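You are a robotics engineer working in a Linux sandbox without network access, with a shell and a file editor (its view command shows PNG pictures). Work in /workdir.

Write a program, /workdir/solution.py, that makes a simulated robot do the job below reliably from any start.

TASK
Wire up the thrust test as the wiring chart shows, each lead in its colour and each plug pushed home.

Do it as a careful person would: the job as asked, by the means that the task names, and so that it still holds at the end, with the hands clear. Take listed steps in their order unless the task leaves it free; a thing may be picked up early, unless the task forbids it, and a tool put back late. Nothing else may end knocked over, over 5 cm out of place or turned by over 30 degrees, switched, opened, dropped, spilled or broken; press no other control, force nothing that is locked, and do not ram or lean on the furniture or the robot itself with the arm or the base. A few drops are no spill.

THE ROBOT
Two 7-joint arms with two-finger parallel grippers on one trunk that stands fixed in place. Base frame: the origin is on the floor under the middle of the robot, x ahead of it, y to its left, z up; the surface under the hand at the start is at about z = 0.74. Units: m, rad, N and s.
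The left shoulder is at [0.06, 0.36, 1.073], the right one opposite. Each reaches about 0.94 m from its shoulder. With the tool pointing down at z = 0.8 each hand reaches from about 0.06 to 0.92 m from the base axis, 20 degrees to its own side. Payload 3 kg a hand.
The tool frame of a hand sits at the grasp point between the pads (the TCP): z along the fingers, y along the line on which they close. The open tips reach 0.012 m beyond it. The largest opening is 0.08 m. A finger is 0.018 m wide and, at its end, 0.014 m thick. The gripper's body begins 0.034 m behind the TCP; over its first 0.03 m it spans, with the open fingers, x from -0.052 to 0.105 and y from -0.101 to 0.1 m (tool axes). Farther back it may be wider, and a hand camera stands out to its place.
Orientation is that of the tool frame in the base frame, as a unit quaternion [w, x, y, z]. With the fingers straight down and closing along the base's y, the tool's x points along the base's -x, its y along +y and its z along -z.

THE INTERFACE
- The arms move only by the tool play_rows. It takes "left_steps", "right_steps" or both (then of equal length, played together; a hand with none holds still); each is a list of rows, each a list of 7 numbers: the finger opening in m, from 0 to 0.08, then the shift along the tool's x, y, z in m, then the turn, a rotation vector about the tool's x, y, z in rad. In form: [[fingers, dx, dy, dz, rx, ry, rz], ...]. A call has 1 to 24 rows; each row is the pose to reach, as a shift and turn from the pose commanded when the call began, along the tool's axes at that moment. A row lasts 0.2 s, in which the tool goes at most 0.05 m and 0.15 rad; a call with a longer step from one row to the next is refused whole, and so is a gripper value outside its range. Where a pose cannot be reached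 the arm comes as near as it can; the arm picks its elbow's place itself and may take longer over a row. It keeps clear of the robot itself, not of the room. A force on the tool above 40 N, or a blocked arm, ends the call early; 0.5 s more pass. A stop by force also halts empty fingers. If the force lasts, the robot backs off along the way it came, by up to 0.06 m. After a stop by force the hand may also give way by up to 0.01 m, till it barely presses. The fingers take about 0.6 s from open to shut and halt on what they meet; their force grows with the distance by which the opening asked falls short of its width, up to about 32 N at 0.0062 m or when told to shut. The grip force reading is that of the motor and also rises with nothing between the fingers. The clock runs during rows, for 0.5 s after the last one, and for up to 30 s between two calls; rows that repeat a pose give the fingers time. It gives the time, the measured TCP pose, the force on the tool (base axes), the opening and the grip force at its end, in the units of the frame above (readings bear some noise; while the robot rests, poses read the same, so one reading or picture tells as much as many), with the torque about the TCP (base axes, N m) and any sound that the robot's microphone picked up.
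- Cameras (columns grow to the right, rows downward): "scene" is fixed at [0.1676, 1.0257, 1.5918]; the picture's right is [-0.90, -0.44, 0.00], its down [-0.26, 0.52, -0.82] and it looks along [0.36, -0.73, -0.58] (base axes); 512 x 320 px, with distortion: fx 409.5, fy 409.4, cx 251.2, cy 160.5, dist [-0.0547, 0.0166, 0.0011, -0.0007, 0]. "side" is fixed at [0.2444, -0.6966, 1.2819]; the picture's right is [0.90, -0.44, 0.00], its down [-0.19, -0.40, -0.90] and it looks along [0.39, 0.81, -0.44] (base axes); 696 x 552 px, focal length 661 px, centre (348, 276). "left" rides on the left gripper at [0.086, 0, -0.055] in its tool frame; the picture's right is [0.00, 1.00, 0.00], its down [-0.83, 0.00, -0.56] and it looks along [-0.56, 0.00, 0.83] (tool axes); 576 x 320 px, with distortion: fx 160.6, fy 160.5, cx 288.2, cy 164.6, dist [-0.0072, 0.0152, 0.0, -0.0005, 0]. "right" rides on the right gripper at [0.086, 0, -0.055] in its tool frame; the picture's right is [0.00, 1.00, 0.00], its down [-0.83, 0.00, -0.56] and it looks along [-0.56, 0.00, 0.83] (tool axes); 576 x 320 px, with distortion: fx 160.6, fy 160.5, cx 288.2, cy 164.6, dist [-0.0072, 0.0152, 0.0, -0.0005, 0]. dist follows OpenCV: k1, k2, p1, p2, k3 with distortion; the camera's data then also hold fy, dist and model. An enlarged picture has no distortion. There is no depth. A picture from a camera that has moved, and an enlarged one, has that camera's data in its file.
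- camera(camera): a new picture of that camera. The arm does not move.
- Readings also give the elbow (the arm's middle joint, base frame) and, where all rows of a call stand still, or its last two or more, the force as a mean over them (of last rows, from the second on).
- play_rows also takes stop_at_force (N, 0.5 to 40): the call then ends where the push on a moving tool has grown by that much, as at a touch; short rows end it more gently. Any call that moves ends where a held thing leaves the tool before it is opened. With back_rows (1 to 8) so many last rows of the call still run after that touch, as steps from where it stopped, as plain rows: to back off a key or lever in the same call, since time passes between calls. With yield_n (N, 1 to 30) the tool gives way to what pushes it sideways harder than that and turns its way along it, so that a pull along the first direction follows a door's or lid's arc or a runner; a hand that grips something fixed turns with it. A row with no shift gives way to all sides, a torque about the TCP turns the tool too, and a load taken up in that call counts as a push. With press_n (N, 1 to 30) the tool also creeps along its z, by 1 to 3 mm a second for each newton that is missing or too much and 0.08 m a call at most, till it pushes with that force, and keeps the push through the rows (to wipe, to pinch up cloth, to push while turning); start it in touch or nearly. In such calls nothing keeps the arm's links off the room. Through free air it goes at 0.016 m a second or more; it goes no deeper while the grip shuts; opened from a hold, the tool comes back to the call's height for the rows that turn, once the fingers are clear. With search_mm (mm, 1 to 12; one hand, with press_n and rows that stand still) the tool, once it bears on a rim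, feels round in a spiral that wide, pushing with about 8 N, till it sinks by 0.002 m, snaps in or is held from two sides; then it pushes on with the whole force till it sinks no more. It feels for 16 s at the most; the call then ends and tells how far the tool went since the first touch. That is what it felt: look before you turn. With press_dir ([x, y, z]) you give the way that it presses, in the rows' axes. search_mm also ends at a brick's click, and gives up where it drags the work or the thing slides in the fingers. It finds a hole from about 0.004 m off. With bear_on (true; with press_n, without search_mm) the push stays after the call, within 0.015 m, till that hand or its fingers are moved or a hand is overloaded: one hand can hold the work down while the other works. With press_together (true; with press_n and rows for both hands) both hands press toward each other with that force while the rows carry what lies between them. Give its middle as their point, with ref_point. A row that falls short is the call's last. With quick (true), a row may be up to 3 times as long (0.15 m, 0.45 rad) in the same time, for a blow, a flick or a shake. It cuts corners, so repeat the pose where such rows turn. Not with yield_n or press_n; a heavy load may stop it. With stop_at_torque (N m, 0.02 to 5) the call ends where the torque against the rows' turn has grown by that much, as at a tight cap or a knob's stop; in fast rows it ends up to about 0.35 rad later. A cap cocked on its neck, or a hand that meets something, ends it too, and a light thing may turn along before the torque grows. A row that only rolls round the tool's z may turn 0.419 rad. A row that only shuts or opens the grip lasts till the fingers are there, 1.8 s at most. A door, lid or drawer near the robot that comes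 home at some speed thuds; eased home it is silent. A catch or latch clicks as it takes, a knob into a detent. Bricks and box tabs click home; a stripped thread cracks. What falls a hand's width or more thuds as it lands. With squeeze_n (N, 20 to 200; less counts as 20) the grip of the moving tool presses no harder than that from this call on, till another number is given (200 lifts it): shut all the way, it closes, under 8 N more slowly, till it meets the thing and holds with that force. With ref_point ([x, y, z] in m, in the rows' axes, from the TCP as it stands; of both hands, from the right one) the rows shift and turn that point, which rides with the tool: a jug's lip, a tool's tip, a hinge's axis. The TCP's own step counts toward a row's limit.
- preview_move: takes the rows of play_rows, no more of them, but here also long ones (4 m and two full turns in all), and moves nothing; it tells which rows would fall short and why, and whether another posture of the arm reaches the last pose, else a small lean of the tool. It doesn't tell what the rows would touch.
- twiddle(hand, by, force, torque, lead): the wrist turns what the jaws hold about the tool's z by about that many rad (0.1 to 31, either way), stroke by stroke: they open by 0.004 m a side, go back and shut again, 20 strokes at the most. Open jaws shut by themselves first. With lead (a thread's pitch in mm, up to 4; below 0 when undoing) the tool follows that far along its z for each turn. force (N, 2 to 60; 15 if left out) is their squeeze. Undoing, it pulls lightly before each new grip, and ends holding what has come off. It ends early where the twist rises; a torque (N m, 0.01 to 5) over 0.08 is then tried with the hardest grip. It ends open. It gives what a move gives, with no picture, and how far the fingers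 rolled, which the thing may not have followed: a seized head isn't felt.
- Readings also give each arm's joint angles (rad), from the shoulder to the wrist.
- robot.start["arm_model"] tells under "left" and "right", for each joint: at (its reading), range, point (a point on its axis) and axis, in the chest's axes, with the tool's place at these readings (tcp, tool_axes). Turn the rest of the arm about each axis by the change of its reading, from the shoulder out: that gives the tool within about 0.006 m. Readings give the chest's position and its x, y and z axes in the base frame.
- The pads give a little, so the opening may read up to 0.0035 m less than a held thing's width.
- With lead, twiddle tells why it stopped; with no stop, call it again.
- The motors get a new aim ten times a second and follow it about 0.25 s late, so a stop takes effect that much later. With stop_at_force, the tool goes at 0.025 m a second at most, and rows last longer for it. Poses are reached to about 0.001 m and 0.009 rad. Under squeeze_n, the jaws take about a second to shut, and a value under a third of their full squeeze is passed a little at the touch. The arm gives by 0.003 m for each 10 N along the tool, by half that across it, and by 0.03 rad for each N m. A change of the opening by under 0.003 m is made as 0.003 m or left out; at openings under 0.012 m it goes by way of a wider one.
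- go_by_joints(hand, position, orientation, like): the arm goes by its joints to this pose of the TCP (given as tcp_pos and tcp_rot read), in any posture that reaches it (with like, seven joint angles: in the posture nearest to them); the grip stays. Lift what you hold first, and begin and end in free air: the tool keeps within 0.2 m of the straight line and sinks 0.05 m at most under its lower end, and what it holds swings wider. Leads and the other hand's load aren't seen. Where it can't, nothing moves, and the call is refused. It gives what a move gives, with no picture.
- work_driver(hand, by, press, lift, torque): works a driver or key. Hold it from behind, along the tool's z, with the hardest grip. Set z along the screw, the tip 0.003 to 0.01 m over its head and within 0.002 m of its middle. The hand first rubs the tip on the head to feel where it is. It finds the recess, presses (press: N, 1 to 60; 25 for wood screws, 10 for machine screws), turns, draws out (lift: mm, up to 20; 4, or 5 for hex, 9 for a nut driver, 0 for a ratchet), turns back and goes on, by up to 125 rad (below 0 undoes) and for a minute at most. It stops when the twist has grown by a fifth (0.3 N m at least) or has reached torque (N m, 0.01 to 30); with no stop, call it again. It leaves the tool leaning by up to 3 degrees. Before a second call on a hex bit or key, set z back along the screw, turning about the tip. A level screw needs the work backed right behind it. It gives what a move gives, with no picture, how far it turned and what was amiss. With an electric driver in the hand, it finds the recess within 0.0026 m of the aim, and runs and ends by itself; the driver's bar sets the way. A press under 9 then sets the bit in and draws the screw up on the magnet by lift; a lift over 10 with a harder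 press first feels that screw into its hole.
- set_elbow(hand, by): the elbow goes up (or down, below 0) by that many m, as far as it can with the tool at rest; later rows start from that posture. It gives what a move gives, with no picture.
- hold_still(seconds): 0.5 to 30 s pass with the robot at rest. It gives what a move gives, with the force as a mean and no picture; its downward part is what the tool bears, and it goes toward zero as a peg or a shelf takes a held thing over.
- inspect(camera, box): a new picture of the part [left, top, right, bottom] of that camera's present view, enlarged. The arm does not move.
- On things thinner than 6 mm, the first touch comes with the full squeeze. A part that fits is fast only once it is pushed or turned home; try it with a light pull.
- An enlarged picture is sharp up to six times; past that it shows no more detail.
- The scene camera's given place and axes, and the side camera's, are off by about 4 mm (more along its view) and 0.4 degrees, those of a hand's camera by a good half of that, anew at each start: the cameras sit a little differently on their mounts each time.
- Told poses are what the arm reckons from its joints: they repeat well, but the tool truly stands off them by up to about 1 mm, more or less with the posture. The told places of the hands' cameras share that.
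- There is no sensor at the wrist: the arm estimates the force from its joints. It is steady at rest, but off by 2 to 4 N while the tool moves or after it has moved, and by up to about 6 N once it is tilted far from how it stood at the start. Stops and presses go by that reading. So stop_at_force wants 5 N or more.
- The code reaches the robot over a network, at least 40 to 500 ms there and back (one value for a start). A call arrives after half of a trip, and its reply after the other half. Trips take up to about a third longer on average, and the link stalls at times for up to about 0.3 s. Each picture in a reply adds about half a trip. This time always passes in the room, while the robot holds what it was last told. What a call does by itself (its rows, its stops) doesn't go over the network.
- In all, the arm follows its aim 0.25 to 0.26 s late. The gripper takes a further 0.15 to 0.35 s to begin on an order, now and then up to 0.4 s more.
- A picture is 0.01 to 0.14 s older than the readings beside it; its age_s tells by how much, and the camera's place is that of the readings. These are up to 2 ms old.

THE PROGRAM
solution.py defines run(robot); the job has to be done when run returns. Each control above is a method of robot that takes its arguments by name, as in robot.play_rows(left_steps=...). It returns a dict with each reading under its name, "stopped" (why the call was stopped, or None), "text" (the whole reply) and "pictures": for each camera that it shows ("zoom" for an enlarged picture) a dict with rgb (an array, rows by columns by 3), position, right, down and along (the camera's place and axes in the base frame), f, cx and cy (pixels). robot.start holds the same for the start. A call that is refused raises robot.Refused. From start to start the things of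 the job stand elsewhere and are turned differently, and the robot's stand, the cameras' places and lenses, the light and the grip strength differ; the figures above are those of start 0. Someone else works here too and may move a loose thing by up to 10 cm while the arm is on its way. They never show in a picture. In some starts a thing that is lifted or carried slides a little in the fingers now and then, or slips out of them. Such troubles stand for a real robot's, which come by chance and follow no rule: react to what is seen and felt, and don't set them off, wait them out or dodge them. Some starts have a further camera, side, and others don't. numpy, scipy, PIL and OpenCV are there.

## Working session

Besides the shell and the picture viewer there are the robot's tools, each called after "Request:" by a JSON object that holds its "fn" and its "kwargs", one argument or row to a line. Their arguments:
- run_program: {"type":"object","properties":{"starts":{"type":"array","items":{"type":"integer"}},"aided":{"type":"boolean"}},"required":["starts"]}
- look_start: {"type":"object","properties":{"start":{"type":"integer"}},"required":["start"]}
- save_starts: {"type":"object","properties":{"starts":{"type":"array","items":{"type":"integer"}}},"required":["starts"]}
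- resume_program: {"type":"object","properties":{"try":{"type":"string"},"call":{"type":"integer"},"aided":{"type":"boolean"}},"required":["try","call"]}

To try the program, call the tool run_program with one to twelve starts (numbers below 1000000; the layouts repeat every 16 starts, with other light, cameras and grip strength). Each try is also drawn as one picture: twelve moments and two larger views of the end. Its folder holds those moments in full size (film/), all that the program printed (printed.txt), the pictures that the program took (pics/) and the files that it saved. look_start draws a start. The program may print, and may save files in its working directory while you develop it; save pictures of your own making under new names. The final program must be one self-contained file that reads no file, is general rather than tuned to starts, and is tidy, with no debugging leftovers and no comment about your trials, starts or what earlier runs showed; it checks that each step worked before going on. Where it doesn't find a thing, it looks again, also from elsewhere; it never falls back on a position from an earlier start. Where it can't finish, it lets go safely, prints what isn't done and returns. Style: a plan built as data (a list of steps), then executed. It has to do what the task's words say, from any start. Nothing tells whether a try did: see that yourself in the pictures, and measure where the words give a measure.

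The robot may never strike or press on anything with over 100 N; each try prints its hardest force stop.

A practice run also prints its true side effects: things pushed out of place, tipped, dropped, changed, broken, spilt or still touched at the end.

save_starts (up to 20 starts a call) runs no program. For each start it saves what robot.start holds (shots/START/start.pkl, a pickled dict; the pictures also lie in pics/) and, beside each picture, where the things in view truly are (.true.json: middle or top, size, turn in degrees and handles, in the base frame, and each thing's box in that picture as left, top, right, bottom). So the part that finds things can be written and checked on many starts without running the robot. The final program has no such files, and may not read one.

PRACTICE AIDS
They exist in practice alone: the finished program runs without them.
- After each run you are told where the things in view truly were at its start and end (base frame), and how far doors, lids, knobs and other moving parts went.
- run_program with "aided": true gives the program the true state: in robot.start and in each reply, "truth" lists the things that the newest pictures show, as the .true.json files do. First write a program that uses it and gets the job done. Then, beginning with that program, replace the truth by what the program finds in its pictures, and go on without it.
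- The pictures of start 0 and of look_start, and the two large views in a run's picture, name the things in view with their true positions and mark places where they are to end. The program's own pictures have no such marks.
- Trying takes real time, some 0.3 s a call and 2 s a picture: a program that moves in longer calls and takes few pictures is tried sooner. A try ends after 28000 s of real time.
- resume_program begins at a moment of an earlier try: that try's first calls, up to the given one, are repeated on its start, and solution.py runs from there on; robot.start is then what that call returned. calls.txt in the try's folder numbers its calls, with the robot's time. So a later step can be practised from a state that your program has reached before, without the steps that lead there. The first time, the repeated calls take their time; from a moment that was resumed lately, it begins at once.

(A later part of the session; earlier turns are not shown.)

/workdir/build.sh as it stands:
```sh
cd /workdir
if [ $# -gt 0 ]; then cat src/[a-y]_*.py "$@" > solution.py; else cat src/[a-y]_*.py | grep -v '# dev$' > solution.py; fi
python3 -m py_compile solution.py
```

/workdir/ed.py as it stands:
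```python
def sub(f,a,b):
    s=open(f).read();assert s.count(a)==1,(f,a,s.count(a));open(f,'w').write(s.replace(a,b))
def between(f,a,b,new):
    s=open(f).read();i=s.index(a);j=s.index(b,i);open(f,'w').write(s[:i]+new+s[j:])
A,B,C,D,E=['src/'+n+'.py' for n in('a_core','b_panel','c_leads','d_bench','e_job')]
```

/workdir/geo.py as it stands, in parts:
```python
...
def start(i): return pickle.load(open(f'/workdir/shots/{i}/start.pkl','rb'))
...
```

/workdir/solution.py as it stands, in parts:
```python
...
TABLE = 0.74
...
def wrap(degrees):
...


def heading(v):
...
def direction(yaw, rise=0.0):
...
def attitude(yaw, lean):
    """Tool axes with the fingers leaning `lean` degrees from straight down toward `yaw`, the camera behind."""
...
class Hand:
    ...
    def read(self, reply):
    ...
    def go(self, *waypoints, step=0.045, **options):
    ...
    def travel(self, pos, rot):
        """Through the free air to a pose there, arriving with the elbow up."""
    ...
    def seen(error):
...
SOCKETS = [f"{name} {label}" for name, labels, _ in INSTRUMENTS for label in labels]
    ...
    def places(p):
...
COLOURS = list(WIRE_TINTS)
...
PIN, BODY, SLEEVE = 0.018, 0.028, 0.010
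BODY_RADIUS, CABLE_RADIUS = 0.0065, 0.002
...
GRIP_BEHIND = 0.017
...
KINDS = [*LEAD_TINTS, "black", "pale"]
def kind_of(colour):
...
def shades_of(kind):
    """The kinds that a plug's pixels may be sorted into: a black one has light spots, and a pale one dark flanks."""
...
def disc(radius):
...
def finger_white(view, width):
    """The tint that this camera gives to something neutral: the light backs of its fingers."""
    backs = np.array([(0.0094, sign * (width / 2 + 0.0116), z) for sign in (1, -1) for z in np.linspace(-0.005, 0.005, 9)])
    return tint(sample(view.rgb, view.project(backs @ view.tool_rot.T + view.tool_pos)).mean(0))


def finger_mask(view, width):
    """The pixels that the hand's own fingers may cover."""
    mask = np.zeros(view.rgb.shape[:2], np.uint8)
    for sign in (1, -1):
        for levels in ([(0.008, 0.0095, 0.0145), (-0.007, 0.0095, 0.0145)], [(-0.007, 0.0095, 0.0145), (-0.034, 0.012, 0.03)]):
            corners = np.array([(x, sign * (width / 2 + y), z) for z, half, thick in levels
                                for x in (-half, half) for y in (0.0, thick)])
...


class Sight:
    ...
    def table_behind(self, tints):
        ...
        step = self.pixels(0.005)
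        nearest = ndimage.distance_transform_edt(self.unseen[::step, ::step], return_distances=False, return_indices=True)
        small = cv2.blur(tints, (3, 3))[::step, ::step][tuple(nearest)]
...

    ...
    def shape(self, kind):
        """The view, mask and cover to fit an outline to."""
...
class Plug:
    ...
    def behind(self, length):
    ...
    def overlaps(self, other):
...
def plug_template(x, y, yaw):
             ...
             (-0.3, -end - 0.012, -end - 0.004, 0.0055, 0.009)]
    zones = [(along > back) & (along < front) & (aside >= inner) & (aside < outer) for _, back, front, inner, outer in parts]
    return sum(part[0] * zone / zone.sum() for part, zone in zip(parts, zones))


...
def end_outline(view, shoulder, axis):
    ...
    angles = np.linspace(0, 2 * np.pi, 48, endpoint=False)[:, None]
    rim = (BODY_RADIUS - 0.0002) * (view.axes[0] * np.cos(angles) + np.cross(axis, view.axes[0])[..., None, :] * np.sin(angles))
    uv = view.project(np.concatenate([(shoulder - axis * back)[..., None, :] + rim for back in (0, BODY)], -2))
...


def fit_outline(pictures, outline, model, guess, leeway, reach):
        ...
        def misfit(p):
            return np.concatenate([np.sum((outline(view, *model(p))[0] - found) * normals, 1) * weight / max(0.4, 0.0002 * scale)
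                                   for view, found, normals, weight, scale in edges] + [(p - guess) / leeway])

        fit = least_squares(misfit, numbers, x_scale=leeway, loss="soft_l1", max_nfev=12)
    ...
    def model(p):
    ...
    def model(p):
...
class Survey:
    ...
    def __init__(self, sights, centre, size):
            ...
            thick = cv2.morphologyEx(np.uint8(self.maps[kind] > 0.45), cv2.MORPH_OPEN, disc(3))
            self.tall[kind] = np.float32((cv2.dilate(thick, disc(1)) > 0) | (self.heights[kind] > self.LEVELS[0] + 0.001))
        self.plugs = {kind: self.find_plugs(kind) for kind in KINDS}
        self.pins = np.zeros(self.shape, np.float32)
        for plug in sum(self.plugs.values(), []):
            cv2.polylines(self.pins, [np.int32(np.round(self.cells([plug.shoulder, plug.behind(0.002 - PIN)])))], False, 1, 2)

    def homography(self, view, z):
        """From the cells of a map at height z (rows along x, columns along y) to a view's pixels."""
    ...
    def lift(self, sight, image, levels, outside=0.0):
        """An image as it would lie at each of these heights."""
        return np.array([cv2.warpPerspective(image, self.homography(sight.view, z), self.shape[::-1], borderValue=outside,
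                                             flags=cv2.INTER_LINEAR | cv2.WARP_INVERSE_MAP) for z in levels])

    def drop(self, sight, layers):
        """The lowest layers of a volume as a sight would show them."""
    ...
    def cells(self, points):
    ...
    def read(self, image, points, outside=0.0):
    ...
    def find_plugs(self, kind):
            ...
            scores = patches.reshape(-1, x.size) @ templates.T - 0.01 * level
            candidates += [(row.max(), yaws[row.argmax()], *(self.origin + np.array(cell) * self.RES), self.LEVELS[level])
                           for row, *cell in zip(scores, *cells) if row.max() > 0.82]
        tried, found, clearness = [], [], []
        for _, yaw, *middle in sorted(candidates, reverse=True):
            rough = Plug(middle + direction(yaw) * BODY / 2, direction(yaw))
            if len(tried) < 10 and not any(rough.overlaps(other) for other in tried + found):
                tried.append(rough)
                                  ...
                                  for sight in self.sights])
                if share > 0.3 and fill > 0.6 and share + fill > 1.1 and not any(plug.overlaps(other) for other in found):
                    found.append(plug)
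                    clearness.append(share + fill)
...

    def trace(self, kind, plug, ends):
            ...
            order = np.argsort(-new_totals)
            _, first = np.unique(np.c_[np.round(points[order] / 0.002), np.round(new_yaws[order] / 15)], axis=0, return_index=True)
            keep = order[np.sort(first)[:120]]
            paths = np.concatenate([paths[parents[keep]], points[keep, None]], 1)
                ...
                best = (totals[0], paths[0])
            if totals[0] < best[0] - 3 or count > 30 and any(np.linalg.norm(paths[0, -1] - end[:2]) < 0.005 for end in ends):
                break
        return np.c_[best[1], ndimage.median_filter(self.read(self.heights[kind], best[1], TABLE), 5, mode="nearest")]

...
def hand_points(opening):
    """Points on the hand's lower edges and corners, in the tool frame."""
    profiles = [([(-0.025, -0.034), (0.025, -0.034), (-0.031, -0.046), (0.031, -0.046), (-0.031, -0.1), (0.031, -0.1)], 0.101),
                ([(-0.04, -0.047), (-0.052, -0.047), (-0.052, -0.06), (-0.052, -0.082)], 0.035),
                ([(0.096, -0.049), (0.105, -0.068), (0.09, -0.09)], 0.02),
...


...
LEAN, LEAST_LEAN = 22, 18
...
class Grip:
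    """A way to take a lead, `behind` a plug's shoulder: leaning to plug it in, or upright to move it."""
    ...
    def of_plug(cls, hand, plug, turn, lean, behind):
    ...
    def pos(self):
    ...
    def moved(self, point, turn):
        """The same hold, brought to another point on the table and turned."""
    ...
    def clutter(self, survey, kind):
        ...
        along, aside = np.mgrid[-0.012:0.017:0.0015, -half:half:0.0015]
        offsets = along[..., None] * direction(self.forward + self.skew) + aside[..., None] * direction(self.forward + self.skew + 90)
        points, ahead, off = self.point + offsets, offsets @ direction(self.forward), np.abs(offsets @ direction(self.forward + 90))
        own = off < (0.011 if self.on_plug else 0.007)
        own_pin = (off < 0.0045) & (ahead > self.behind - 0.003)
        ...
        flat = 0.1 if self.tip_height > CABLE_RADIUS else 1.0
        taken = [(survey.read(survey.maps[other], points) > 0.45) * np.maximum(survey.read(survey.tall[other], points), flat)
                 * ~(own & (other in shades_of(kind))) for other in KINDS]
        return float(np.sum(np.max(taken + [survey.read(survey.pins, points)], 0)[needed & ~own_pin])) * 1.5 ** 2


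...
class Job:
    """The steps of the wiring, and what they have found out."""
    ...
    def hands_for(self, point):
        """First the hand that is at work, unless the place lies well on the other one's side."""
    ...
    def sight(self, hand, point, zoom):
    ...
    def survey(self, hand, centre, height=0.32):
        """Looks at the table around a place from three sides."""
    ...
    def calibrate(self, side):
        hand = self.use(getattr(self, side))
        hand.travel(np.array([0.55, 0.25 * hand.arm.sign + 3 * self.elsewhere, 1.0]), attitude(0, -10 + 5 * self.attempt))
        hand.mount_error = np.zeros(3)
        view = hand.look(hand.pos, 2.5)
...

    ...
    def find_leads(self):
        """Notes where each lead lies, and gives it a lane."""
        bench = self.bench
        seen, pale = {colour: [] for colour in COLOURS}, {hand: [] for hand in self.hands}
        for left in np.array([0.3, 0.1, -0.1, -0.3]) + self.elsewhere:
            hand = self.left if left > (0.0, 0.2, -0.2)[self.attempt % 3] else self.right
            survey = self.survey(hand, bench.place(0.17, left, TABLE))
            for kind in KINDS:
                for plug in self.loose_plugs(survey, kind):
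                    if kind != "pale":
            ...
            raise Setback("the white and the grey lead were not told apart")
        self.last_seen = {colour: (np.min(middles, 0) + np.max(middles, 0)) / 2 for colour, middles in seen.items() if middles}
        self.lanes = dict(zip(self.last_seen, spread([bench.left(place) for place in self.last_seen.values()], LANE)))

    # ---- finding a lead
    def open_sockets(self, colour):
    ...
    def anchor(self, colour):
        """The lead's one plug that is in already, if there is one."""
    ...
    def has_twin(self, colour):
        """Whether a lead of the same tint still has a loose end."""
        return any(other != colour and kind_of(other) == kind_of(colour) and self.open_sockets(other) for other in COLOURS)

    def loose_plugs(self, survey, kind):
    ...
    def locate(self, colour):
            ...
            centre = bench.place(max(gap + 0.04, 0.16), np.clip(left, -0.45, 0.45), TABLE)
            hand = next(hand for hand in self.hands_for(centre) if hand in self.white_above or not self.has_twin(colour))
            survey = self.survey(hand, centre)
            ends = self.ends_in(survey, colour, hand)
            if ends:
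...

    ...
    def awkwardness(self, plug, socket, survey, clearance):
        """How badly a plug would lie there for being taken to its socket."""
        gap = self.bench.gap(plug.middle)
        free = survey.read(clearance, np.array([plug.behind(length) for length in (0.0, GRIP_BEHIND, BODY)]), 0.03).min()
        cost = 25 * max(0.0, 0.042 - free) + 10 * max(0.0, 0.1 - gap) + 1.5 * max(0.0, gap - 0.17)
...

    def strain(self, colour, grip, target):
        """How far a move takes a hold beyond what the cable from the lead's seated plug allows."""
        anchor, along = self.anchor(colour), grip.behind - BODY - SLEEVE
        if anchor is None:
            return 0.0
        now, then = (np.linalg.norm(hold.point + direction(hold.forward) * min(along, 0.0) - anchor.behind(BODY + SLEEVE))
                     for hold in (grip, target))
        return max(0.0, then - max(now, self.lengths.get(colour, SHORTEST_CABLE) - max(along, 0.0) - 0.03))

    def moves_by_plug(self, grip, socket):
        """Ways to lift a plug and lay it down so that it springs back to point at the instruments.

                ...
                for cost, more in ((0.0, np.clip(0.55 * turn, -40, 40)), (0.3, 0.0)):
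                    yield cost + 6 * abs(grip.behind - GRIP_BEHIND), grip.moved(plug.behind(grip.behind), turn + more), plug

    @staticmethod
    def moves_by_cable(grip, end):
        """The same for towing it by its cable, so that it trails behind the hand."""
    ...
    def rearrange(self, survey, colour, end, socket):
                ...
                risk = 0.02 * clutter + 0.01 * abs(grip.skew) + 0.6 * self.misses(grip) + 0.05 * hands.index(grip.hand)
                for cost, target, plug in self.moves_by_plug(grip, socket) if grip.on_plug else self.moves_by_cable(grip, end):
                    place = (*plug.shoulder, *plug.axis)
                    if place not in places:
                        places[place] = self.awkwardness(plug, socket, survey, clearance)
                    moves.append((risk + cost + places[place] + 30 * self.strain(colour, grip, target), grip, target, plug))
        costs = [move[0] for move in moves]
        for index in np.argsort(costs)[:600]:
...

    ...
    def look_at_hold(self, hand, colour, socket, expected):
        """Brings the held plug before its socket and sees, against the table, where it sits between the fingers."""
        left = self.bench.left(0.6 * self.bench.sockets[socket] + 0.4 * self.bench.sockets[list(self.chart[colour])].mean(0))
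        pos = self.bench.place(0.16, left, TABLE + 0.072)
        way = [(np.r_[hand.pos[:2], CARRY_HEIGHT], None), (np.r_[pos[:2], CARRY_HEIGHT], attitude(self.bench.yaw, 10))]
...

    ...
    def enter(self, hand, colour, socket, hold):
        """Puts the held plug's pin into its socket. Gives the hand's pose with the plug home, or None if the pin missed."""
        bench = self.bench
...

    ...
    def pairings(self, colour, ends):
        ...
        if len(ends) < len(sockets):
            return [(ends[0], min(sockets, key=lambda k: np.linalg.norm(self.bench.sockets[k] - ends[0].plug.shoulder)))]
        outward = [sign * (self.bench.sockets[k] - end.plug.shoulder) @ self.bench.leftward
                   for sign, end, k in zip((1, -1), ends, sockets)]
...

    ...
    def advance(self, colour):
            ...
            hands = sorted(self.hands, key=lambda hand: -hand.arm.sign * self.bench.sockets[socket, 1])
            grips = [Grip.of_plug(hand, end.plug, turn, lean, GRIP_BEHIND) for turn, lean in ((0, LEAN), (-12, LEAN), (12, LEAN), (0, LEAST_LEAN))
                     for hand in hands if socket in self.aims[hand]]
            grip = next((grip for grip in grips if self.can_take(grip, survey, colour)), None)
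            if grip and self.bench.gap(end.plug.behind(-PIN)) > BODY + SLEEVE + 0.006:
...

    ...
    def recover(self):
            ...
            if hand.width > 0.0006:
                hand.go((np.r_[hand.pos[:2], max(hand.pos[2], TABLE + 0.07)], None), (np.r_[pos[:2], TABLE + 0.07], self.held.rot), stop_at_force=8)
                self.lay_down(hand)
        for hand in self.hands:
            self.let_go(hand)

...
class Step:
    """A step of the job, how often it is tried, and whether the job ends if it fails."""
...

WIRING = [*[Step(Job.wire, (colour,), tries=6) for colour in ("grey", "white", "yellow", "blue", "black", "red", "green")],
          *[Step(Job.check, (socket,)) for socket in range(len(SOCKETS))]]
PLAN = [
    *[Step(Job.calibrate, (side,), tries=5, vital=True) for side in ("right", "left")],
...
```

```bash
cd /workdir && cat > /tmp/e3.py <<'EOF'
from ed import *
sub(C,"    backs = np.array([(0.0094, sign * (width / 2 + 0.0116), z) for sign in (1, -1) for z in np.linspace(-0.005, 0.005, 9)])",
"""    backs = np.array([(0.0094, sign * (width / 2 + 0.0116), z)
                      for sign in (1, -1) for z in np.linspace(-0.005, 0.005, 9)])""")
sub(C,'''    mask = np.zeros(view.rgb.shape[:2], np.uint8)
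    for sign in (1, -1):
        for levels in ([(0.008, 0.0095, 0.0145), (-0.007, 0.0095, 0.0145)], [(-0.007, 0.0095, 0.0145), (-0.034, 0.012, 0.03)]):
''','''    tip, neck, root = (0.008, 0.0095, 0.0145), (-0.007, 0.0095, 0.0145), (-0.034, 0.012, 0.03)
    mask = np.zeros(view.rgb.shape[:2], np.uint8)
    for sign in (1, -1):
        for levels in ((tip, neck), (neck, root)):
''')
sub(C,"        nearest = ndimage.distance_transform_edt(self.unseen[::step, ::step], return_distances=False, return_indices=True)",
"        _, nearest = ndimage.distance_transform_edt(self.unseen[::step, ::step], return_indices=True)")
sub(C,"    zones = [(along > back) & (along < front) & (aside >= inner) & (aside < outer) for _, back, front, inner, outer in parts]",
"""    zones = [(along > back) & (along < front) & (aside >= inner) & (aside < outer)
             for _, back, front, inner, outer in parts]""")
sub(C,"    rim = (BODY_RADIUS - 0.0002) * (view.axes[0] * np.cos(angles) + np.cross(axis, view.axes[0])[..., None, :] * np.sin(angles))",
"""    upright = np.cross(axis, view.axes[0])[..., None, :]
    rim = (BODY_RADIUS - 0.0002) * (view.axes[0] * np.cos(angles) + upright * np.sin(angles))""")
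sub(C,"""            return np.concatenate([np.sum((outline(view, *model(p))[0] - found) * normals, 1) * weight / max(0.4, 0.0002 * scale)
                                   for view, found, normals, weight, scale in edges] + [(p - guess) / leeway])
""","""            errors = [np.sum((outline(view, *model(p))[0] - found) * normals, 1) * weight / max(0.4, 0.0002 * scale)
                      for view, found, normals, weight, scale in edges]
            return np.concatenate([*errors, (p - guess) / leeway])
""")
sub(C,"""            self.tall[kind] = np.float32((cv2.dilate(thick, disc(1)) > 0) | (self.heights[kind] > self.LEVELS[0] + 0.001))
""","""            off_table = self.heights[kind] > self.LEVELS[0] + 0.001
            self.tall[kind] = np.float32((cv2.dilate(thick, disc(1)) > 0) | off_table)
""")
sub(C,"""            cv2.polylines(self.pins, [np.int32(np.round(self.cells([plug.shoulder, plug.behind(0.002 - PIN)])))], False, 1, 2)
""","""            pin = self.cells([plug.shoulder, plug.behind(0.002 - PIN)])
            cv2.polylines(self.pins, [np.int32(np.round(pin))], False, 1, 2)
""")
sub(C,"""        return np.array([cv2.warpPerspective(image, self.homography(sight.view, z), self.shape[::-1], borderValue=outside,
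                                             flags=cv2.INTER_LINEAR | cv2.WARP_INVERSE_MAP) for z in levels])
""","""        return np.array([cv2.warpPerspective(image, self.homography(sight.view, z), self.shape[::-1],
                                             borderValue=outside, flags=cv2.INTER_LINEAR | cv2.WARP_INVERSE_MAP)
                         for z in levels])
""")
sub(C,"""            candidates += [(row.max(), yaws[row.argmax()], *(self.origin + np.array(cell) * self.RES), self.LEVELS[level])
                           for row, *cell in zip(scores, *cells) if row.max() > 0.82]
""","""            places = self.origin + np.stack(cells, 1) * self.RES
            candidates += [(row.max(), yaws[row.argmax()], *place, self.LEVELS[level])
                           for row, place in zip(scores, places) if row.max() > 0.82]
""")
sub(C,"""                if share > 0.3 and fill > 0.6 and share + fill > 1.1 and not any(plug.overlaps(other) for other in found):
""","""                if share > 0.3 and fill > 0.6 and share + fill > 1.1 and not any(map(plug.overlaps, found)):
""")
sub(C,"not any(rough.overlaps(other) for other in tried + found)","not any(map(rough.overlaps, tried + found))")
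sub(C,"""            _, first = np.unique(np.c_[np.round(points[order] / 0.002), np.round(new_yaws[order] / 15)], axis=0, return_index=True)
""","""            _, first = np.unique(np.round(np.c_[points / 0.002, new_yaws / 15])[order], axis=0, return_index=True)
""")
sub(C,"""            if totals[0] < best[0] - 3 or count > 30 and any(np.linalg.norm(paths[0, -1] - end[:2]) < 0.005 for end in ends):
""","""            arrived = count > 30 and any(np.linalg.norm(paths[0, -1] - end[:2]) < 0.005 for end in ends)
            if arrived or totals[0] < best[0] - 3:
""")
sub(D,"""    profiles = [([(-0.025, -0.034), (0.025, -0.034), (-0.031, -0.046), (0.031, -0.046), (-0.031, -0.1), (0.031, -0.1)], 0.101),
""","""    profiles = [([(-0.025, -0.034), (-0.031, -0.046), (-0.031, -0.1)], 0.101),
                ([(0.025, -0.034), (0.031, -0.046), (0.031, -0.1)], 0.101),
""")
between(E,"        offsets = along[..., None] * direction(self.forward + self.skew)","        own = off <","""        pads = self.forward + self.skew
        offsets = along[..., None] * direction(pads) + aside[..., None] * direction(pads + 90)
        points = self.point + offsets
        ahead, off = offsets @ direction(self.forward), np.abs(offsets @ direction(self.forward + 90))
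""")
sub(E,"""        taken = [(survey.read(survey.maps[other], points) > 0.45) * np.maximum(survey.read(survey.tall[other], points), flat)
                 * ~(own & (other in shades_of(kind))) for other in KINDS]
""","""        taken = [(survey.read(survey.maps[other], points) > 0.45) * ~(own & (other in shades_of(kind)))
                 * np.maximum(survey.read(survey.tall[other], points), flat) for other in KINDS]
""")
sub(E,"""        hand.travel(np.array([0.55, 0.25 * hand.arm.sign + 3 * self.elsewhere, 1.0]), attitude(0, -10 + 5 * self.attempt))
""","""        pos = np.array([0.55, 0.25 * hand.arm.sign + 3 * self.elsewhere, 1.0])
        hand.travel(pos, attitude(0, -10 + 5 * self.attempt))
""")
sub(E,"""        self.last_seen = {colour: (np.min(middles, 0) + np.max(middles, 0)) / 2 for colour, middles in seen.items() if middles}
""","""        self.last_seen = {colour: (np.min(middles, 0) + np.max(middles, 0)) / 2
                          for colour, middles in seen.items() if middles}
""")
sub(E,"""        return any(other != colour and kind_of(other) == kind_of(colour) and self.open_sockets(other) for other in COLOURS)
""","""        return any(self.open_sockets(other) for other in COLOURS
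                   if other != colour and kind_of(other) == kind_of(colour))
""")
sub(E,"""            hand = next(hand for hand in self.hands_for(centre) if hand in self.white_above or not self.has_twin(colour))
""","""            hand = next(hand for hand in self.hands_for(centre)
                        if hand in self.white_above or not self.has_twin(colour))
""")
between(E,"        gap = self.bench.gap(plug.middle)\n        free =","\n\n    def strain","""        bench = self.bench
        gap, left = bench.gap(plug.middle), bench.left(plug.middle)
        free = survey.read(clearance, plug.behind(np.array([[0.0], [GRIP_BEHIND], [BODY]])), 0.03).min()
        cost = 25 * max(0.0, 0.042 - free) + 10 * max(0.0, 0.1 - gap) + 1.5 * max(0.0, gap - 0.17)
        cost += 0.15 * sum(np.linalg.norm(plug.middle - place) < 0.03 for place in self.laid_at[-3:])
        cost += 0.5 * abs(left - bench.left(bench.sockets[socket])) + 10 * max(0.0, abs(left) - 0.42)
        return cost + 0.002 * abs(wrap(heading(plug.axis) - bench.yaw))""")
sub(E,"""        now, then = (np.linalg.norm(hold.point + direction(hold.forward) * min(along, 0.0) - anchor.behind(BODY + SLEEVE))
                     for hold in (grip, target))
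""","""        root = anchor.behind(BODY + SLEEVE)
        now, then = (np.linalg.norm(hold.point + direction(hold.forward) * min(along, 0.0) - root)
                     for hold in (grip, target))
""")
sub(E,"""                    yield cost + 6 * abs(grip.behind - GRIP_BEHIND), grip.moved(plug.behind(grip.behind), turn + more), plug
""","""                    target = grip.moved(plug.behind(grip.behind), turn + more)
                    yield cost + 6 * abs(grip.behind - GRIP_BEHIND), target, plug
""")
sub(E,"""                for cost, target, plug in self.moves_by_plug(grip, socket) if grip.on_plug else self.moves_by_cable(grip, end):
""","""                ways = self.moves_by_plug(grip, socket) if grip.on_plug else self.moves_by_cable(grip, end)
                for cost, target, plug in ways:
""")
sub(E,"""                    moves.append((risk + cost + places[place] + 30 * self.strain(colour, grip, target), grip, target, plug))
""","""                    total = risk + cost + places[place] + 30 * self.strain(colour, grip, target)
                    moves.append((total, grip, target, plug))
""")
sub(E,"""        left = self.bench.left(0.6 * self.bench.sockets[socket] + 0.4 * self.bench.sockets[list(self.chart[colour])].mean(0))
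""","""        sockets = self.bench.sockets
        left = self.bench.left(0.6 * sockets[socket] + 0.4 * sockets[list(self.chart[colour])].mean(0))
""")
sub(E,"Puts the held plug's pin into its socket. Gives the hand's pose with the plug home, or None if the pin missed.","Puts the held plug's pin into its socket. Gives the hand's pose with the plug home; None if it missed.")
sub(E,"""            return [(ends[0], min(sockets, key=lambda k: np.linalg.norm(self.bench.sockets[k] - ends[0].plug.shoulder)))]
""","""            ways = np.linalg.norm(self.bench.sockets[sockets] - ends[0].plug.shoulder, axis=1)
            return [(ends[0], sockets[np.argmin(ways)])]
""")
sub(E,"""            grips = [Grip.of_plug(hand, end.plug, turn, lean, GRIP_BEHIND) for turn, lean in ((0, LEAN), (-12, LEAN), (12, LEAN), (0, LEAST_LEAN))
""","""            grips = [Grip.of_plug(hand, end.plug, turn, lean, GRIP_BEHIND)
                     for turn, lean in ((0, LEAN), (-12, LEAN), (12, LEAN), (0, LEAST_LEAN))
""")
sub(E,"""                hand.go((np.r_[hand.pos[:2], max(hand.pos[2], TABLE + 0.07)], None), (np.r_[pos[:2], TABLE + 0.07], self.held.rot), stop_at_force=8)
""","""                hand.go((np.r_[hand.pos[:2], max(hand.pos[2], TABLE + 0.07)], None),
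                        (np.r_[pos[:2], TABLE + 0.07], self.held.rot), stop_at_force=8)
""")
between(E,"WIRING = [","PLAN = [","""# Grey goes first: once it is in, any light plug that still lies loose is white.
WIRING = [
    *[Step(Job.wire, (colour,), tries=6) for colour in ("grey", "white", "yellow", "blue", "black", "red", "green")],
    *[Step(Job.check, (socket,)) for socket in range(len(SOCKETS))],
]
""")
EOF
PYTHONPATH=. python3 /tmp/e3.py; bash build.sh; awk 'length>120 {print FILENAME":"FNR": "$0}' solution.py; grep -n "hand_points(0.013)" solution.py; python3 - <<'EOF'
import re
s=open('/workdir/solution.py').read()
print([m.start() for m in re.finditer(r'\n\n\n\n',s)])
import ast
t=ast.parse(s)
names=[n.id for n in ast.walk(t) if isinstance(n,ast.Name)]+[n.attr for n in ast.walk(t) if isinstance(n,ast.Attribute)]
from collections import Counter
c=Counter(names)
for n in ast.walk(t):
    if isinstance(n,(ast.FunctionDef,ast.ClassDef)) and c[n.name]==0: print('unused',n.name)
    if isinstance(n,ast.FunctionDef):
        st={x.id for x in ast.walk(n) if isinstance(x,ast.Name) and isinstance(x.ctx,ast.Store)}|{a.arg for a in n.args.args}
        ld={x.id for x in ast.walk(n) if isinstance(x,ast.Name) and isinstance(x.ctx,ast.Load)}
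        if st-ld-{'_'}: print(n.name,st-ld)
print([k for k,v in c.items() if v==1 and k.isupper()])
at={}
for n in ast.walk(t):
    if isinstance(n,ast.Attribute): at.setdefault(n.attr,set()).add(type(n.ctx).__name__)
print([k for k,v in at.items() if v=={'Store'}])
EOF
```

```text
1423:        fingers = bench.gap(hand_points(0.013)[-28:] @ rot.T + home).min()
[]
unused run
unused __init__
unused __init__
unused __init__
unused __init__
unused __init__
unused __init__
['MORPH_ELLIPSE', 'BORDER_REPLICATE', 'MORPH_OPEN', 'WARP_INVERSE_MAP']
[]
```

```bash
cd /workdir && cat exp6.py t23.py t24.py t26.py merge.py; bash build.sh spy.py exp6.py devrun.py; cat devrun.py | head -3; free -m
```

```text
# ---- experiment: let plugs fall on their way, and hide some from the search
import random
_rng=random.Random(int(abs(hash(str(np.round(np.random.rand(),6))))%9999))
_enter=Job.enter;_count={}
def enter(self,hand,colour,socket,hold):
    _count[socket]=_count.get(socket,0)+1
    if _count[socket]==1 and _rng.random()<0.3:
        b=self.bench;rot=attitude(b.yaw,22)
        home=self.aims[hand][socket]+b.inward*PIN/2-rot@hold.behind(-PIN/2)
        before=home-b.inward*(PIN+_rng.choice([0.005,0.02,0.05]))
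        hand.go((before+Z*0.025-b.inward*0.02,rot),(before,rot),stop_at_force=8)
        print('EXP drop',colour,socket)
        hand.set_fingers(0.03);hand.set_fingers(0.0)
        raise Setback('dropped on purpose')
    return _enter(self,hand,colour,socket,hold)
Job.enter=enter
_locate=Job.locate;_hid=set()
def locate(self,colour):
    if self.anchor(colour) and colour not in _hid and _rng.random()<0.2:
        _hid.add(colour);print('EXP hide',colour);return None,[]
    return _locate(self,colour)
Job.locate=locate
from dev import *
for d in sys.argv[1:]:
    log,calls,extra=pickle.load(open(d+'/log.pkl','rb'))
    px=0.76 if extra['sockets'][:,0].mean()<0.785 else 0.81
    hist={}
    for l in log:
        for t in l['truth']:
            if t['name'].endswith('plug') and abs(t['centre'][2]-0.78)<0.002 and t['centre'][0]>px-0.03:
                k=int(np.argmin(abs(extra['sockets'][:,1]-t['centre'][1])))
                out=round((px-(0.010 if t["size"][2]>0.054 else 0.012)-t['centre'][0])*1000,1)
                h=hist.setdefault(k,[])
                if out<15 and (not h or abs(h[-1][1]-out)>0.25): h.append((l['n'],out))
    print(d,'snaps',sum('snap' in str(c['reply'].get('heard')) for c in calls),{k:[v for _,v in h] for k,h in sorted(hist.items())}, 'other sounds',[(c['n'],c['reply']['heard']) for c in calls if c['reply'].get('heard') and c['reply']['heard']!='snap'])
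    print('    stops',[(c['n'],c['stack'][1:4],c['reply']['stopped'][:90]) for c in calls if c['reply'].get('stopped') and not {'push','enter'}&set(c['stack'])and not ('take' in c['stack'] and 'stop_at_force' in c['args'])])
# run call ... : the middle survey picture before that call, and the last picture before it
from dev import *
ims=[];lab=[];cache={}
for a in sys.argv[1:]:
    d,n=a.split(':');n=int(n)
    if d not in cache: cache={d:pickle.load(open('runs/'+d+'/log.pkl','rb'))[0]}
    log=cache[d]
    L=[l for l in log if 'survey' in l['stack']][1::3]
    l=[l for l in L if l['n']<=n][-1];ims.append(l['pic']['rgb'][::-1,::-1]);lab.append('%s %d'%(d,l['n']))
    l=[l for l in log if l['n']<=n][-1];ims.append(l['pic']['rgb'][::-1,::-1]);lab.append('%d %s'%(l['n'],l['stack'][2]))
show(ims,4,0.8,lab)
from dev import *
import re
# last push of each socket against true depth
for d in sys.argv[1:]:
    log,calls,extra=pickle.load(open(d+'/log.pkl','rb'))
    px=0.76 if extra['sockets'][:,0].mean()<0.785 else 0.81
    last={}
    for l in log:
        for t in l['truth']:
            if t['name'].endswith('plug') and abs(t['centre'][2]-0.78)<0.002 and t['centre'][0]>px-0.03:
                k=int(np.argmin(abs(extra['sockets'][:,1]-t['centre'][1])))
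                last[k]=round((px-(0.010 if t["size"][2]>0.054 else 0.012)-t['centre'][0])*1000,1)
    cur=None;P={}
    for line in open(d+'/notes.txt'):
        m=re.search(r'\] (\w+) -> (\d+):',line)
        if m: cur=int(m.group(2))
        m=re.search(r'push ([-\d.]+) \[\s*([-\d]+)\..*\] (snap)? (True|False)',line)
        if m: P.setdefault(cur,[]).append(f"{m.group(1)}/{m.group(2)}{'*' if m.group(3) else ''}{'S' if m.group(4)=='True' else ''}")
    for k in sorted(last):
        print(d[-7:],k,last[k],' '.join(P.get(k,[])))
import pickle,sys,os
for d in sys.argv[1:]:
    if os.path.exists(d+'/looks.pkl') and os.path.exists(d+'/log.pkl'):
        _,calls,extra=pickle.load(open(d+'/log.pkl','rb'));log=[]
        with open(d+'/looks.pkl','rb') as f:
            try:
                while True: log.append(pickle.load(f))
            except EOFError: pass
        pickle.dump((log,calls,extra),open(d+'/log.pkl','wb'));os.remove(d+'/looks.pkl')
real_run=run
def run(robot):
    spy=Spy(robot);J=[]
               total        used        free      shared  buff/cache   available
Mem:            3984         396        3535          13         297        3588
Swap:              0           0           0
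```

Request:
{"fn": "run_program", "kwargs": {
  "starts": [24,30,31,33,34,36],
  "aided": true
}}

```text
start 24: the program ran to its end; ended at 1915 s after 982 calls; force stops 0; side effects: none; picture: runs/017_start24/film.png
truly, at the start (base frame, m): black lead middle [0.622, 0.429, 0.743]; black plug middle [0.718, 0.414, 0.746], turned -114.0 degrees; black plug middle [0.697, 0.367, 0.746], turned -114.0 degrees; green lead middle [0.518, 0.295, 0.742]; green plug middle [0.624, 0.287, 0.746], turned -108.0 degrees; green plug middle [0.608, 0.238, 0.746], turned -108.0 degrees; red lead middle [0.551, 0.152, 0.743]; red plug middle [0.645, 0.176, 0.746], turned -91.0 degrees; red plug middle [0.644, 0.124, 0.746], turned -91.0 degrees; yellow lead middle [0.617, 0.034, 0.742]; yellow plug middle [0.707, 0.081, 0.746], turned -77.0 degrees; yellow plug middle [0.719, 0.03, 0.746], turned -77.0 degrees; white lead middle [0.547, -0.07, 0.742]; white plug middle [0.661, -0.054, 0.746], turned -96.0 degrees; white plug middle [0.656, -0.106, 0.746], turned -96.0 degrees; blue lead middle [0.557, -0.156, 0.743]
truly, at the end (base frame, m): black lead middle [0.664, 0.266, 0.761]; black plug middle [0.75, 0.333, 0.78], turned -90.0 degrees; black plug middle [0.75, 0.209, 0.78], turned -90.0 degrees; green lead middle [0.675, -0.006, 0.767]; green plug middle [0.75, 0.123, 0.78], turned -90.0 degrees; green plug middle [0.75, -0.122, 0.78], turned -90.0 degrees; red lead middle [0.663, 0.319, 0.762]; red plug middle [0.75, 0.376, 0.78], turned -90.0 degrees; red plug middle [0.75, 0.252, 0.78], turned -90.0 degrees; yellow lead middle [0.671, 0.062, 0.761]; yellow plug middle [0.75, 0.166, 0.78], turned -90.0 degrees; yellow plug middle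 [0.75, -0.036, 0.78], turned -90.0 degrees; white lead middle [0.672, -0.103, 0.763]; white plug middle [0.748, 0.037, 0.78], turned -90.0 degrees; white plug middle [0.748, -0.249, 0.78], turned -90.0 degrees; blue lead middle [0.669, 0.008, 0.762]
191 lines; 7 retries; [982 1915s] All plugs are home.

start 30: the program ran to its end; ended at 1744 s after 1011 calls; force stops 0; side effects: none; picture: runs/017_start30/film.png
truly, at the start (base frame, m): black lead middle [0.568, 0.39, 0.743]; black plug middle [0.633, 0.462, 0.746], turned -57.0 degrees; black plug middle [0.661, 0.418, 0.746], turned -57.0 degrees; green lead middle [0.559, 0.275, 0.742]; green plug middle [0.644, 0.339, 0.746], turned -67.0 degrees; green plug middle [0.664, 0.291, 0.746], turned -67.0 degrees; red lead middle [0.591, 0.163, 0.743]; red plug middle [0.674, 0.215, 0.746], turned -74.0 degrees; red plug middle [0.688, 0.165, 0.746], turned -74.0 degrees; yellow lead middle [0.6, 0.068, 0.742]; yellow plug middle [0.699, 0.095, 0.746], turned -89.0 degrees; yellow plug middle [0.699, 0.043, 0.746], turned -89.0 degrees; white lead middle [0.592, -0.012, 0.742]; white plug middle [0.706, -0.001, 0.746], turned -98.0 degrees; white plug middle [0.699, -0.053, 0.746], turned -98.0 degrees; blue lead middle [0.568, -0.124, 0.743]
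truly, at the end (base frame, m): black lead middle [0.664, 0.315, 0.762]; black plug middle [0.75, 0.384, 0.78], turned -90.0 degrees; black plug middle [0.75, 0.26, 0.78], turned -90.0 degrees; green lead middle [0.676, 0.044, 0.768]; green plug middle [0.75, 0.173, 0.78], turned -90.0 degrees; green plug middle [0.75, -0.071, 0.78], turned -90.0 degrees; red lead middle [0.662, 0.363, 0.762]; red plug middle [0.75, 0.426, 0.78], turned -90.0 degrees; red plug middle [0.75, 0.302, 0.78], turned -90.0 degrees; yellow lead middle [0.67, 0.113, 0.761]; yellow plug middle [0.75, 0.216, 0.78], turned -90.0 degrees; yellow plug middle [0.75, 0.015, 0.78], turned -90.0 degrees; white lead middle [0.672, -0.055, 0.764]; white plug middle [0.748, 0.087, 0.78], turned -89.0 degrees; white plug middle [0.748, -0.198, 0.78], turned -91.0 degrees; blue lead middle [0.667, 0.053, 0.762]
197 lines; 6 retries; [1011 1744s] All plugs are home.

start 31: the program ran to its end; ended at 2045 s after 1110 calls; force stops 0; side effects: none; picture: runs/017_start31/film.png
truly, at the start (base frame, m): black lead middle [0.639, 0.312, 0.743]; black plug middle [0.723, 0.36, 0.746], turned -75.0 degrees; black plug middle [0.736, 0.31, 0.746], turned -75.0 degrees; green lead middle [0.571, 0.251, 0.742]; green plug middle [0.677, 0.264, 0.746], turned -97.0 degrees; green plug middle [0.671, 0.213, 0.746], turned -97.0 degrees; red lead middle [0.67, 0.118, 0.743]; red plug middle [0.758, 0.159, 0.746], turned -81.0 degrees; red plug middle [0.767, 0.107, 0.746], turned -81.0 degrees; yellow lead middle [0.57, 0.011, 0.742]; yellow plug middle [0.667, 0.045, 0.746], turned -86.0 degrees; yellow plug middle [0.671, -0.007, 0.746], turned -86.0 degrees; white lead middle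 [0.628, -0.101, 0.742]; white plug middle [0.734, -0.058, 0.746], turned -81.0 degrees; white plug middle [0.742, -0.11, 0.746], turned -81.0 degrees; blue lead middle [0.662, -0.159, 0.744]
truly, at the end (base frame, m): black lead middle [0.714, 0.266, 0.761]; black plug middle [0.8, 0.333, 0.78], turned -90.0 degrees; black plug middle [0.8, 0.209, 0.78], turned -90.0 degrees; green lead middle [0.727, -0.006, 0.766]; green plug middle [0.8, 0.123, 0.78], turned -90.0 degrees; green plug middle [0.8, -0.122, 0.78], turned -90.0 degrees; red lead middle [0.714, 0.321, 0.762]; red plug middle [0.8, 0.376, 0.78], turned -90.0 degrees; red plug middle [0.8, 0.252, 0.78], turned -90.0 degrees; yellow lead middle [0.722, 0.062, 0.761]; yellow plug middle [0.8, 0.166, 0.78], turned -90.0 degrees; yellow plug middle [0.8, -0.036, 0.78], turned -90.0 degrees; white lead middle [0.724, -0.107, 0.761]; white plug middle [0.798, 0.037, 0.78], turned -89.0 degrees; white plug middle [0.797, -0.248, 0.78], turned -91.0 degrees; blue lead middle [0.753, 0.021, 0.771]
218 lines; 13 retries; [1110 2045s] All plugs are home.

start 33: the program ran to its end; ended at 1703 s after 1009 calls; force stops 0; side effects: none; picture: runs/017_start33/film.png
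truly, at the start (base frame, m): black lead middle [0.504, 0.344, 0.744]; black plug middle [0.567, 0.416, 0.746], turned -54.0 degrees; black plug middle [0.591, 0.384, 0.747], turned -50.0 degrees; green lead middle [0.532, 0.306, 0.744]; green plug middle [0.64, 0.306, 0.746], turned -103.0 degrees; green plug middle [0.625, 0.258, 0.746], turned -105.0 degrees; red lead middle [0.502, 0.194, 0.743]; red plug middle [0.6, 0.199, 0.746], turned -103.0 degrees; red plug middle [0.588, 0.148, 0.746], turned -103.0 degrees; yellow lead middle [0.636, 0.036, 0.746]; yellow plug middle [0.706, 0.104, 0.746], turned -54.0 degrees; yellow plug middle [0.737, 0.062, 0.746], turned -54.0 degrees; white lead middle [0.533, 0.021, 0.742]; white plug middle [0.646, -0.002, 0.746], turned -114.0 degrees; white plug middle [0.624, -0.049, 0.746], turned -114.0 degrees; blue lead middle [0.636, -0.151, 0.743]
truly, at the end (base frame, m): black lead middle [0.665, 0.31, 0.762]; black plug middle [0.75, 0.383, 0.78], turned -90.0 degrees; black plug middle [0.75, 0.259, 0.78], turned -90.0 degrees; green lead middle [0.675, 0.046, 0.768]; green plug middle [0.75, 0.173, 0.78], turned -90.0 degrees; green plug middle [0.75, -0.072, 0.78], turned -90.0 degrees; red lead middle [0.664, 0.369, 0.761]; red plug middle [0.75, 0.426, 0.78], turned -90.0 degrees; red plug middle [0.75, 0.302, 0.78], turned -90.0 degrees; yellow lead middle [0.67, 0.116, 0.762]; yellow plug middle [0.75, 0.216, 0.78], turned -90.0 degrees; yellow plug middle [0.75, 0.014, 0.78], turned -90.0 degrees; white lead middle [0.672, -0.054, 0.763]; white plug middle [0.748, 0.087, 0.78], turned -89.0 degrees; white plug middle [0.748, -0.198, 0.78], turned -90.0 degrees; blue lead middle [0.667, 0.054, 0.763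]
193 lines; 7 retries; [1009 1703s] All plugs are home.

start 34: the program ran to its end; ended at 2013 s after 1008 calls; force stops 1, the hardest at 40 N; side effects: none; picture: runs/017_start34/film.png
truly, at the start (base frame, m): black lead middle [0.643, 0.389, 0.743]; black plug middle [0.713, 0.456, 0.746], turned -61.0 degrees; black plug middle [0.739, 0.41, 0.746], turned -64.0 degrees; green lead middle [0.655, 0.342, 0.745]; green plug middle [0.764, 0.326, 0.746], turned -109.0 degrees; green plug middle [0.74, 0.283, 0.746], turned -109.0 degrees; red lead middle [0.598, 0.192, 0.743]; red plug middle [0.685, 0.233, 0.746], turned -80.0 degrees; red plug middle [0.694, 0.182, 0.746], turned -80.0 degrees; yellow lead middle [0.612, 0.079, 0.742]; yellow plug middle [0.703, 0.124, 0.746], turned -79.0 degrees; yellow plug middle [0.714, 0.073, 0.746], turned -79.0 degrees; white lead middle [0.63, -0.024, 0.742]; white plug middle [0.73, 0.03, 0.746], turned -75.0 degrees; white plug middle [0.744, -0.02, 0.746], turned -75.0 degrees; blue lead middle [0.621, -0.101, 0.743]
truly, at the end (base frame, m): black lead middle [0.715, 0.309, 0.762]; black plug middle [0.8, 0.383, 0.78], turned -89.0 degrees; black plug middle [0.8, 0.259, 0.78], turned -90.0 degrees; green lead middle [0.769, 0.077, 0.78]; green plug middle [0.8, 0.173, 0.78], turned 90.0 degrees; green plug middle [0.8, -0.071, 0.78], turned 89.0 degrees; red lead middle [0.713, 0.368, 0.763]; red plug middle [0.8, 0.426, 0.78], turned -90.0 degrees; red plug middle [0.8, 0.302, 0.78], turned -90.0 degrees; yellow lead middle [0.72, 0.112, 0.763]; yellow plug middle [0.8, 0.216, 0.78], turned -90.0 degrees; yellow plug middle [0.8, 0.014, 0.78], turned -90.0 degrees;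 white lead middle [0.721, -0.056, 0.763]; white plug middle [0.798, 0.087, 0.78], turned -89.0 degrees; white plug middle [0.798, -0.198, 0.78], turned -91.0 degrees; blue lead middle [0.717, 0.054, 0.763]
203 lines; 6 retries; [1008 2013s] All plugs are home.

start 36: the program ran to its end; ended at 1974 s after 1075 calls; force stops 1, the hardest at 41 N; side effects: none; picture: runs/017_start36/film.png
truly, at the start (base frame, m): black lead middle [0.629, 0.33, 0.743]; black plug middle [0.724, 0.349, 0.746], turned -94.0 degrees; black plug middle [0.72, 0.298, 0.746], turned -94.0 degrees; green lead middle [0.597, 0.189, 0.742]; green plug middle [0.688, 0.245, 0.746], turned -73.0 degrees; green plug middle [0.704, 0.195, 0.746], turned -73.0 degrees; red lead middle [0.664, 0.104, 0.743]; red plug middle [0.761, 0.112, 0.746], turned -101.0 degrees; red plug middle [0.751, 0.061, 0.746], turned -101.0 degrees; yellow lead middle [0.641, -0.009, 0.742]; yellow plug middle [0.742, 0.007, 0.746], turned -96.0 degrees; yellow plug middle [0.736, -0.045, 0.746], turned -96.0 degrees; white lead middle [0.627, -0.122, 0.743]; white plug middle [0.735, -0.087, 0.746], turned -81.0 degrees; white plug middle [0.741, -0.133, 0.746], turned -92.0 degrees; blue lead middle [0.611, -0.142, 0.745]
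truly, at the end (base frame, m): black lead middle [0.714, 0.214, 0.761]; black plug middle [0.8, 0.283, 0.78], turned -91.0 degrees; black plug middle [0.8, 0.159, 0.78], turned -90.0 degrees; green lead middle [0.726, -0.055, 0.764]; green plug middle [0.8, 0.073, 0.78], turned -90.0 degrees; green plug middle [0.8, -0.172, 0.78], turned -90.0 degrees; red lead middle [0.713, 0.269, 0.762]; red plug middle [0.8, 0.326, 0.78], turned -90.0 degrees; red plug middle [0.8, 0.202, 0.78], turned -90.0 degrees; yellow lead middle [0.722, 0.017, 0.76]; yellow plug middle [0.8, 0.116, 0.78], turned -90.0 degrees; yellow plug middle [0.8, -0.086, 0.78], turned -90.0 degrees; white lead middle [0.733, -0.141, 0.764]; white plug middle [0.798, -0.013, 0.78], turned -90.0 degrees; white plug middle [0.798, -0.298, 0.78], turned -91.0 degrees; blue lead middle [0.729, -0.053, 0.758]
219 lines; 25 retries; [1075 1974s] Not done: the blue plug is not home in stand V.
```

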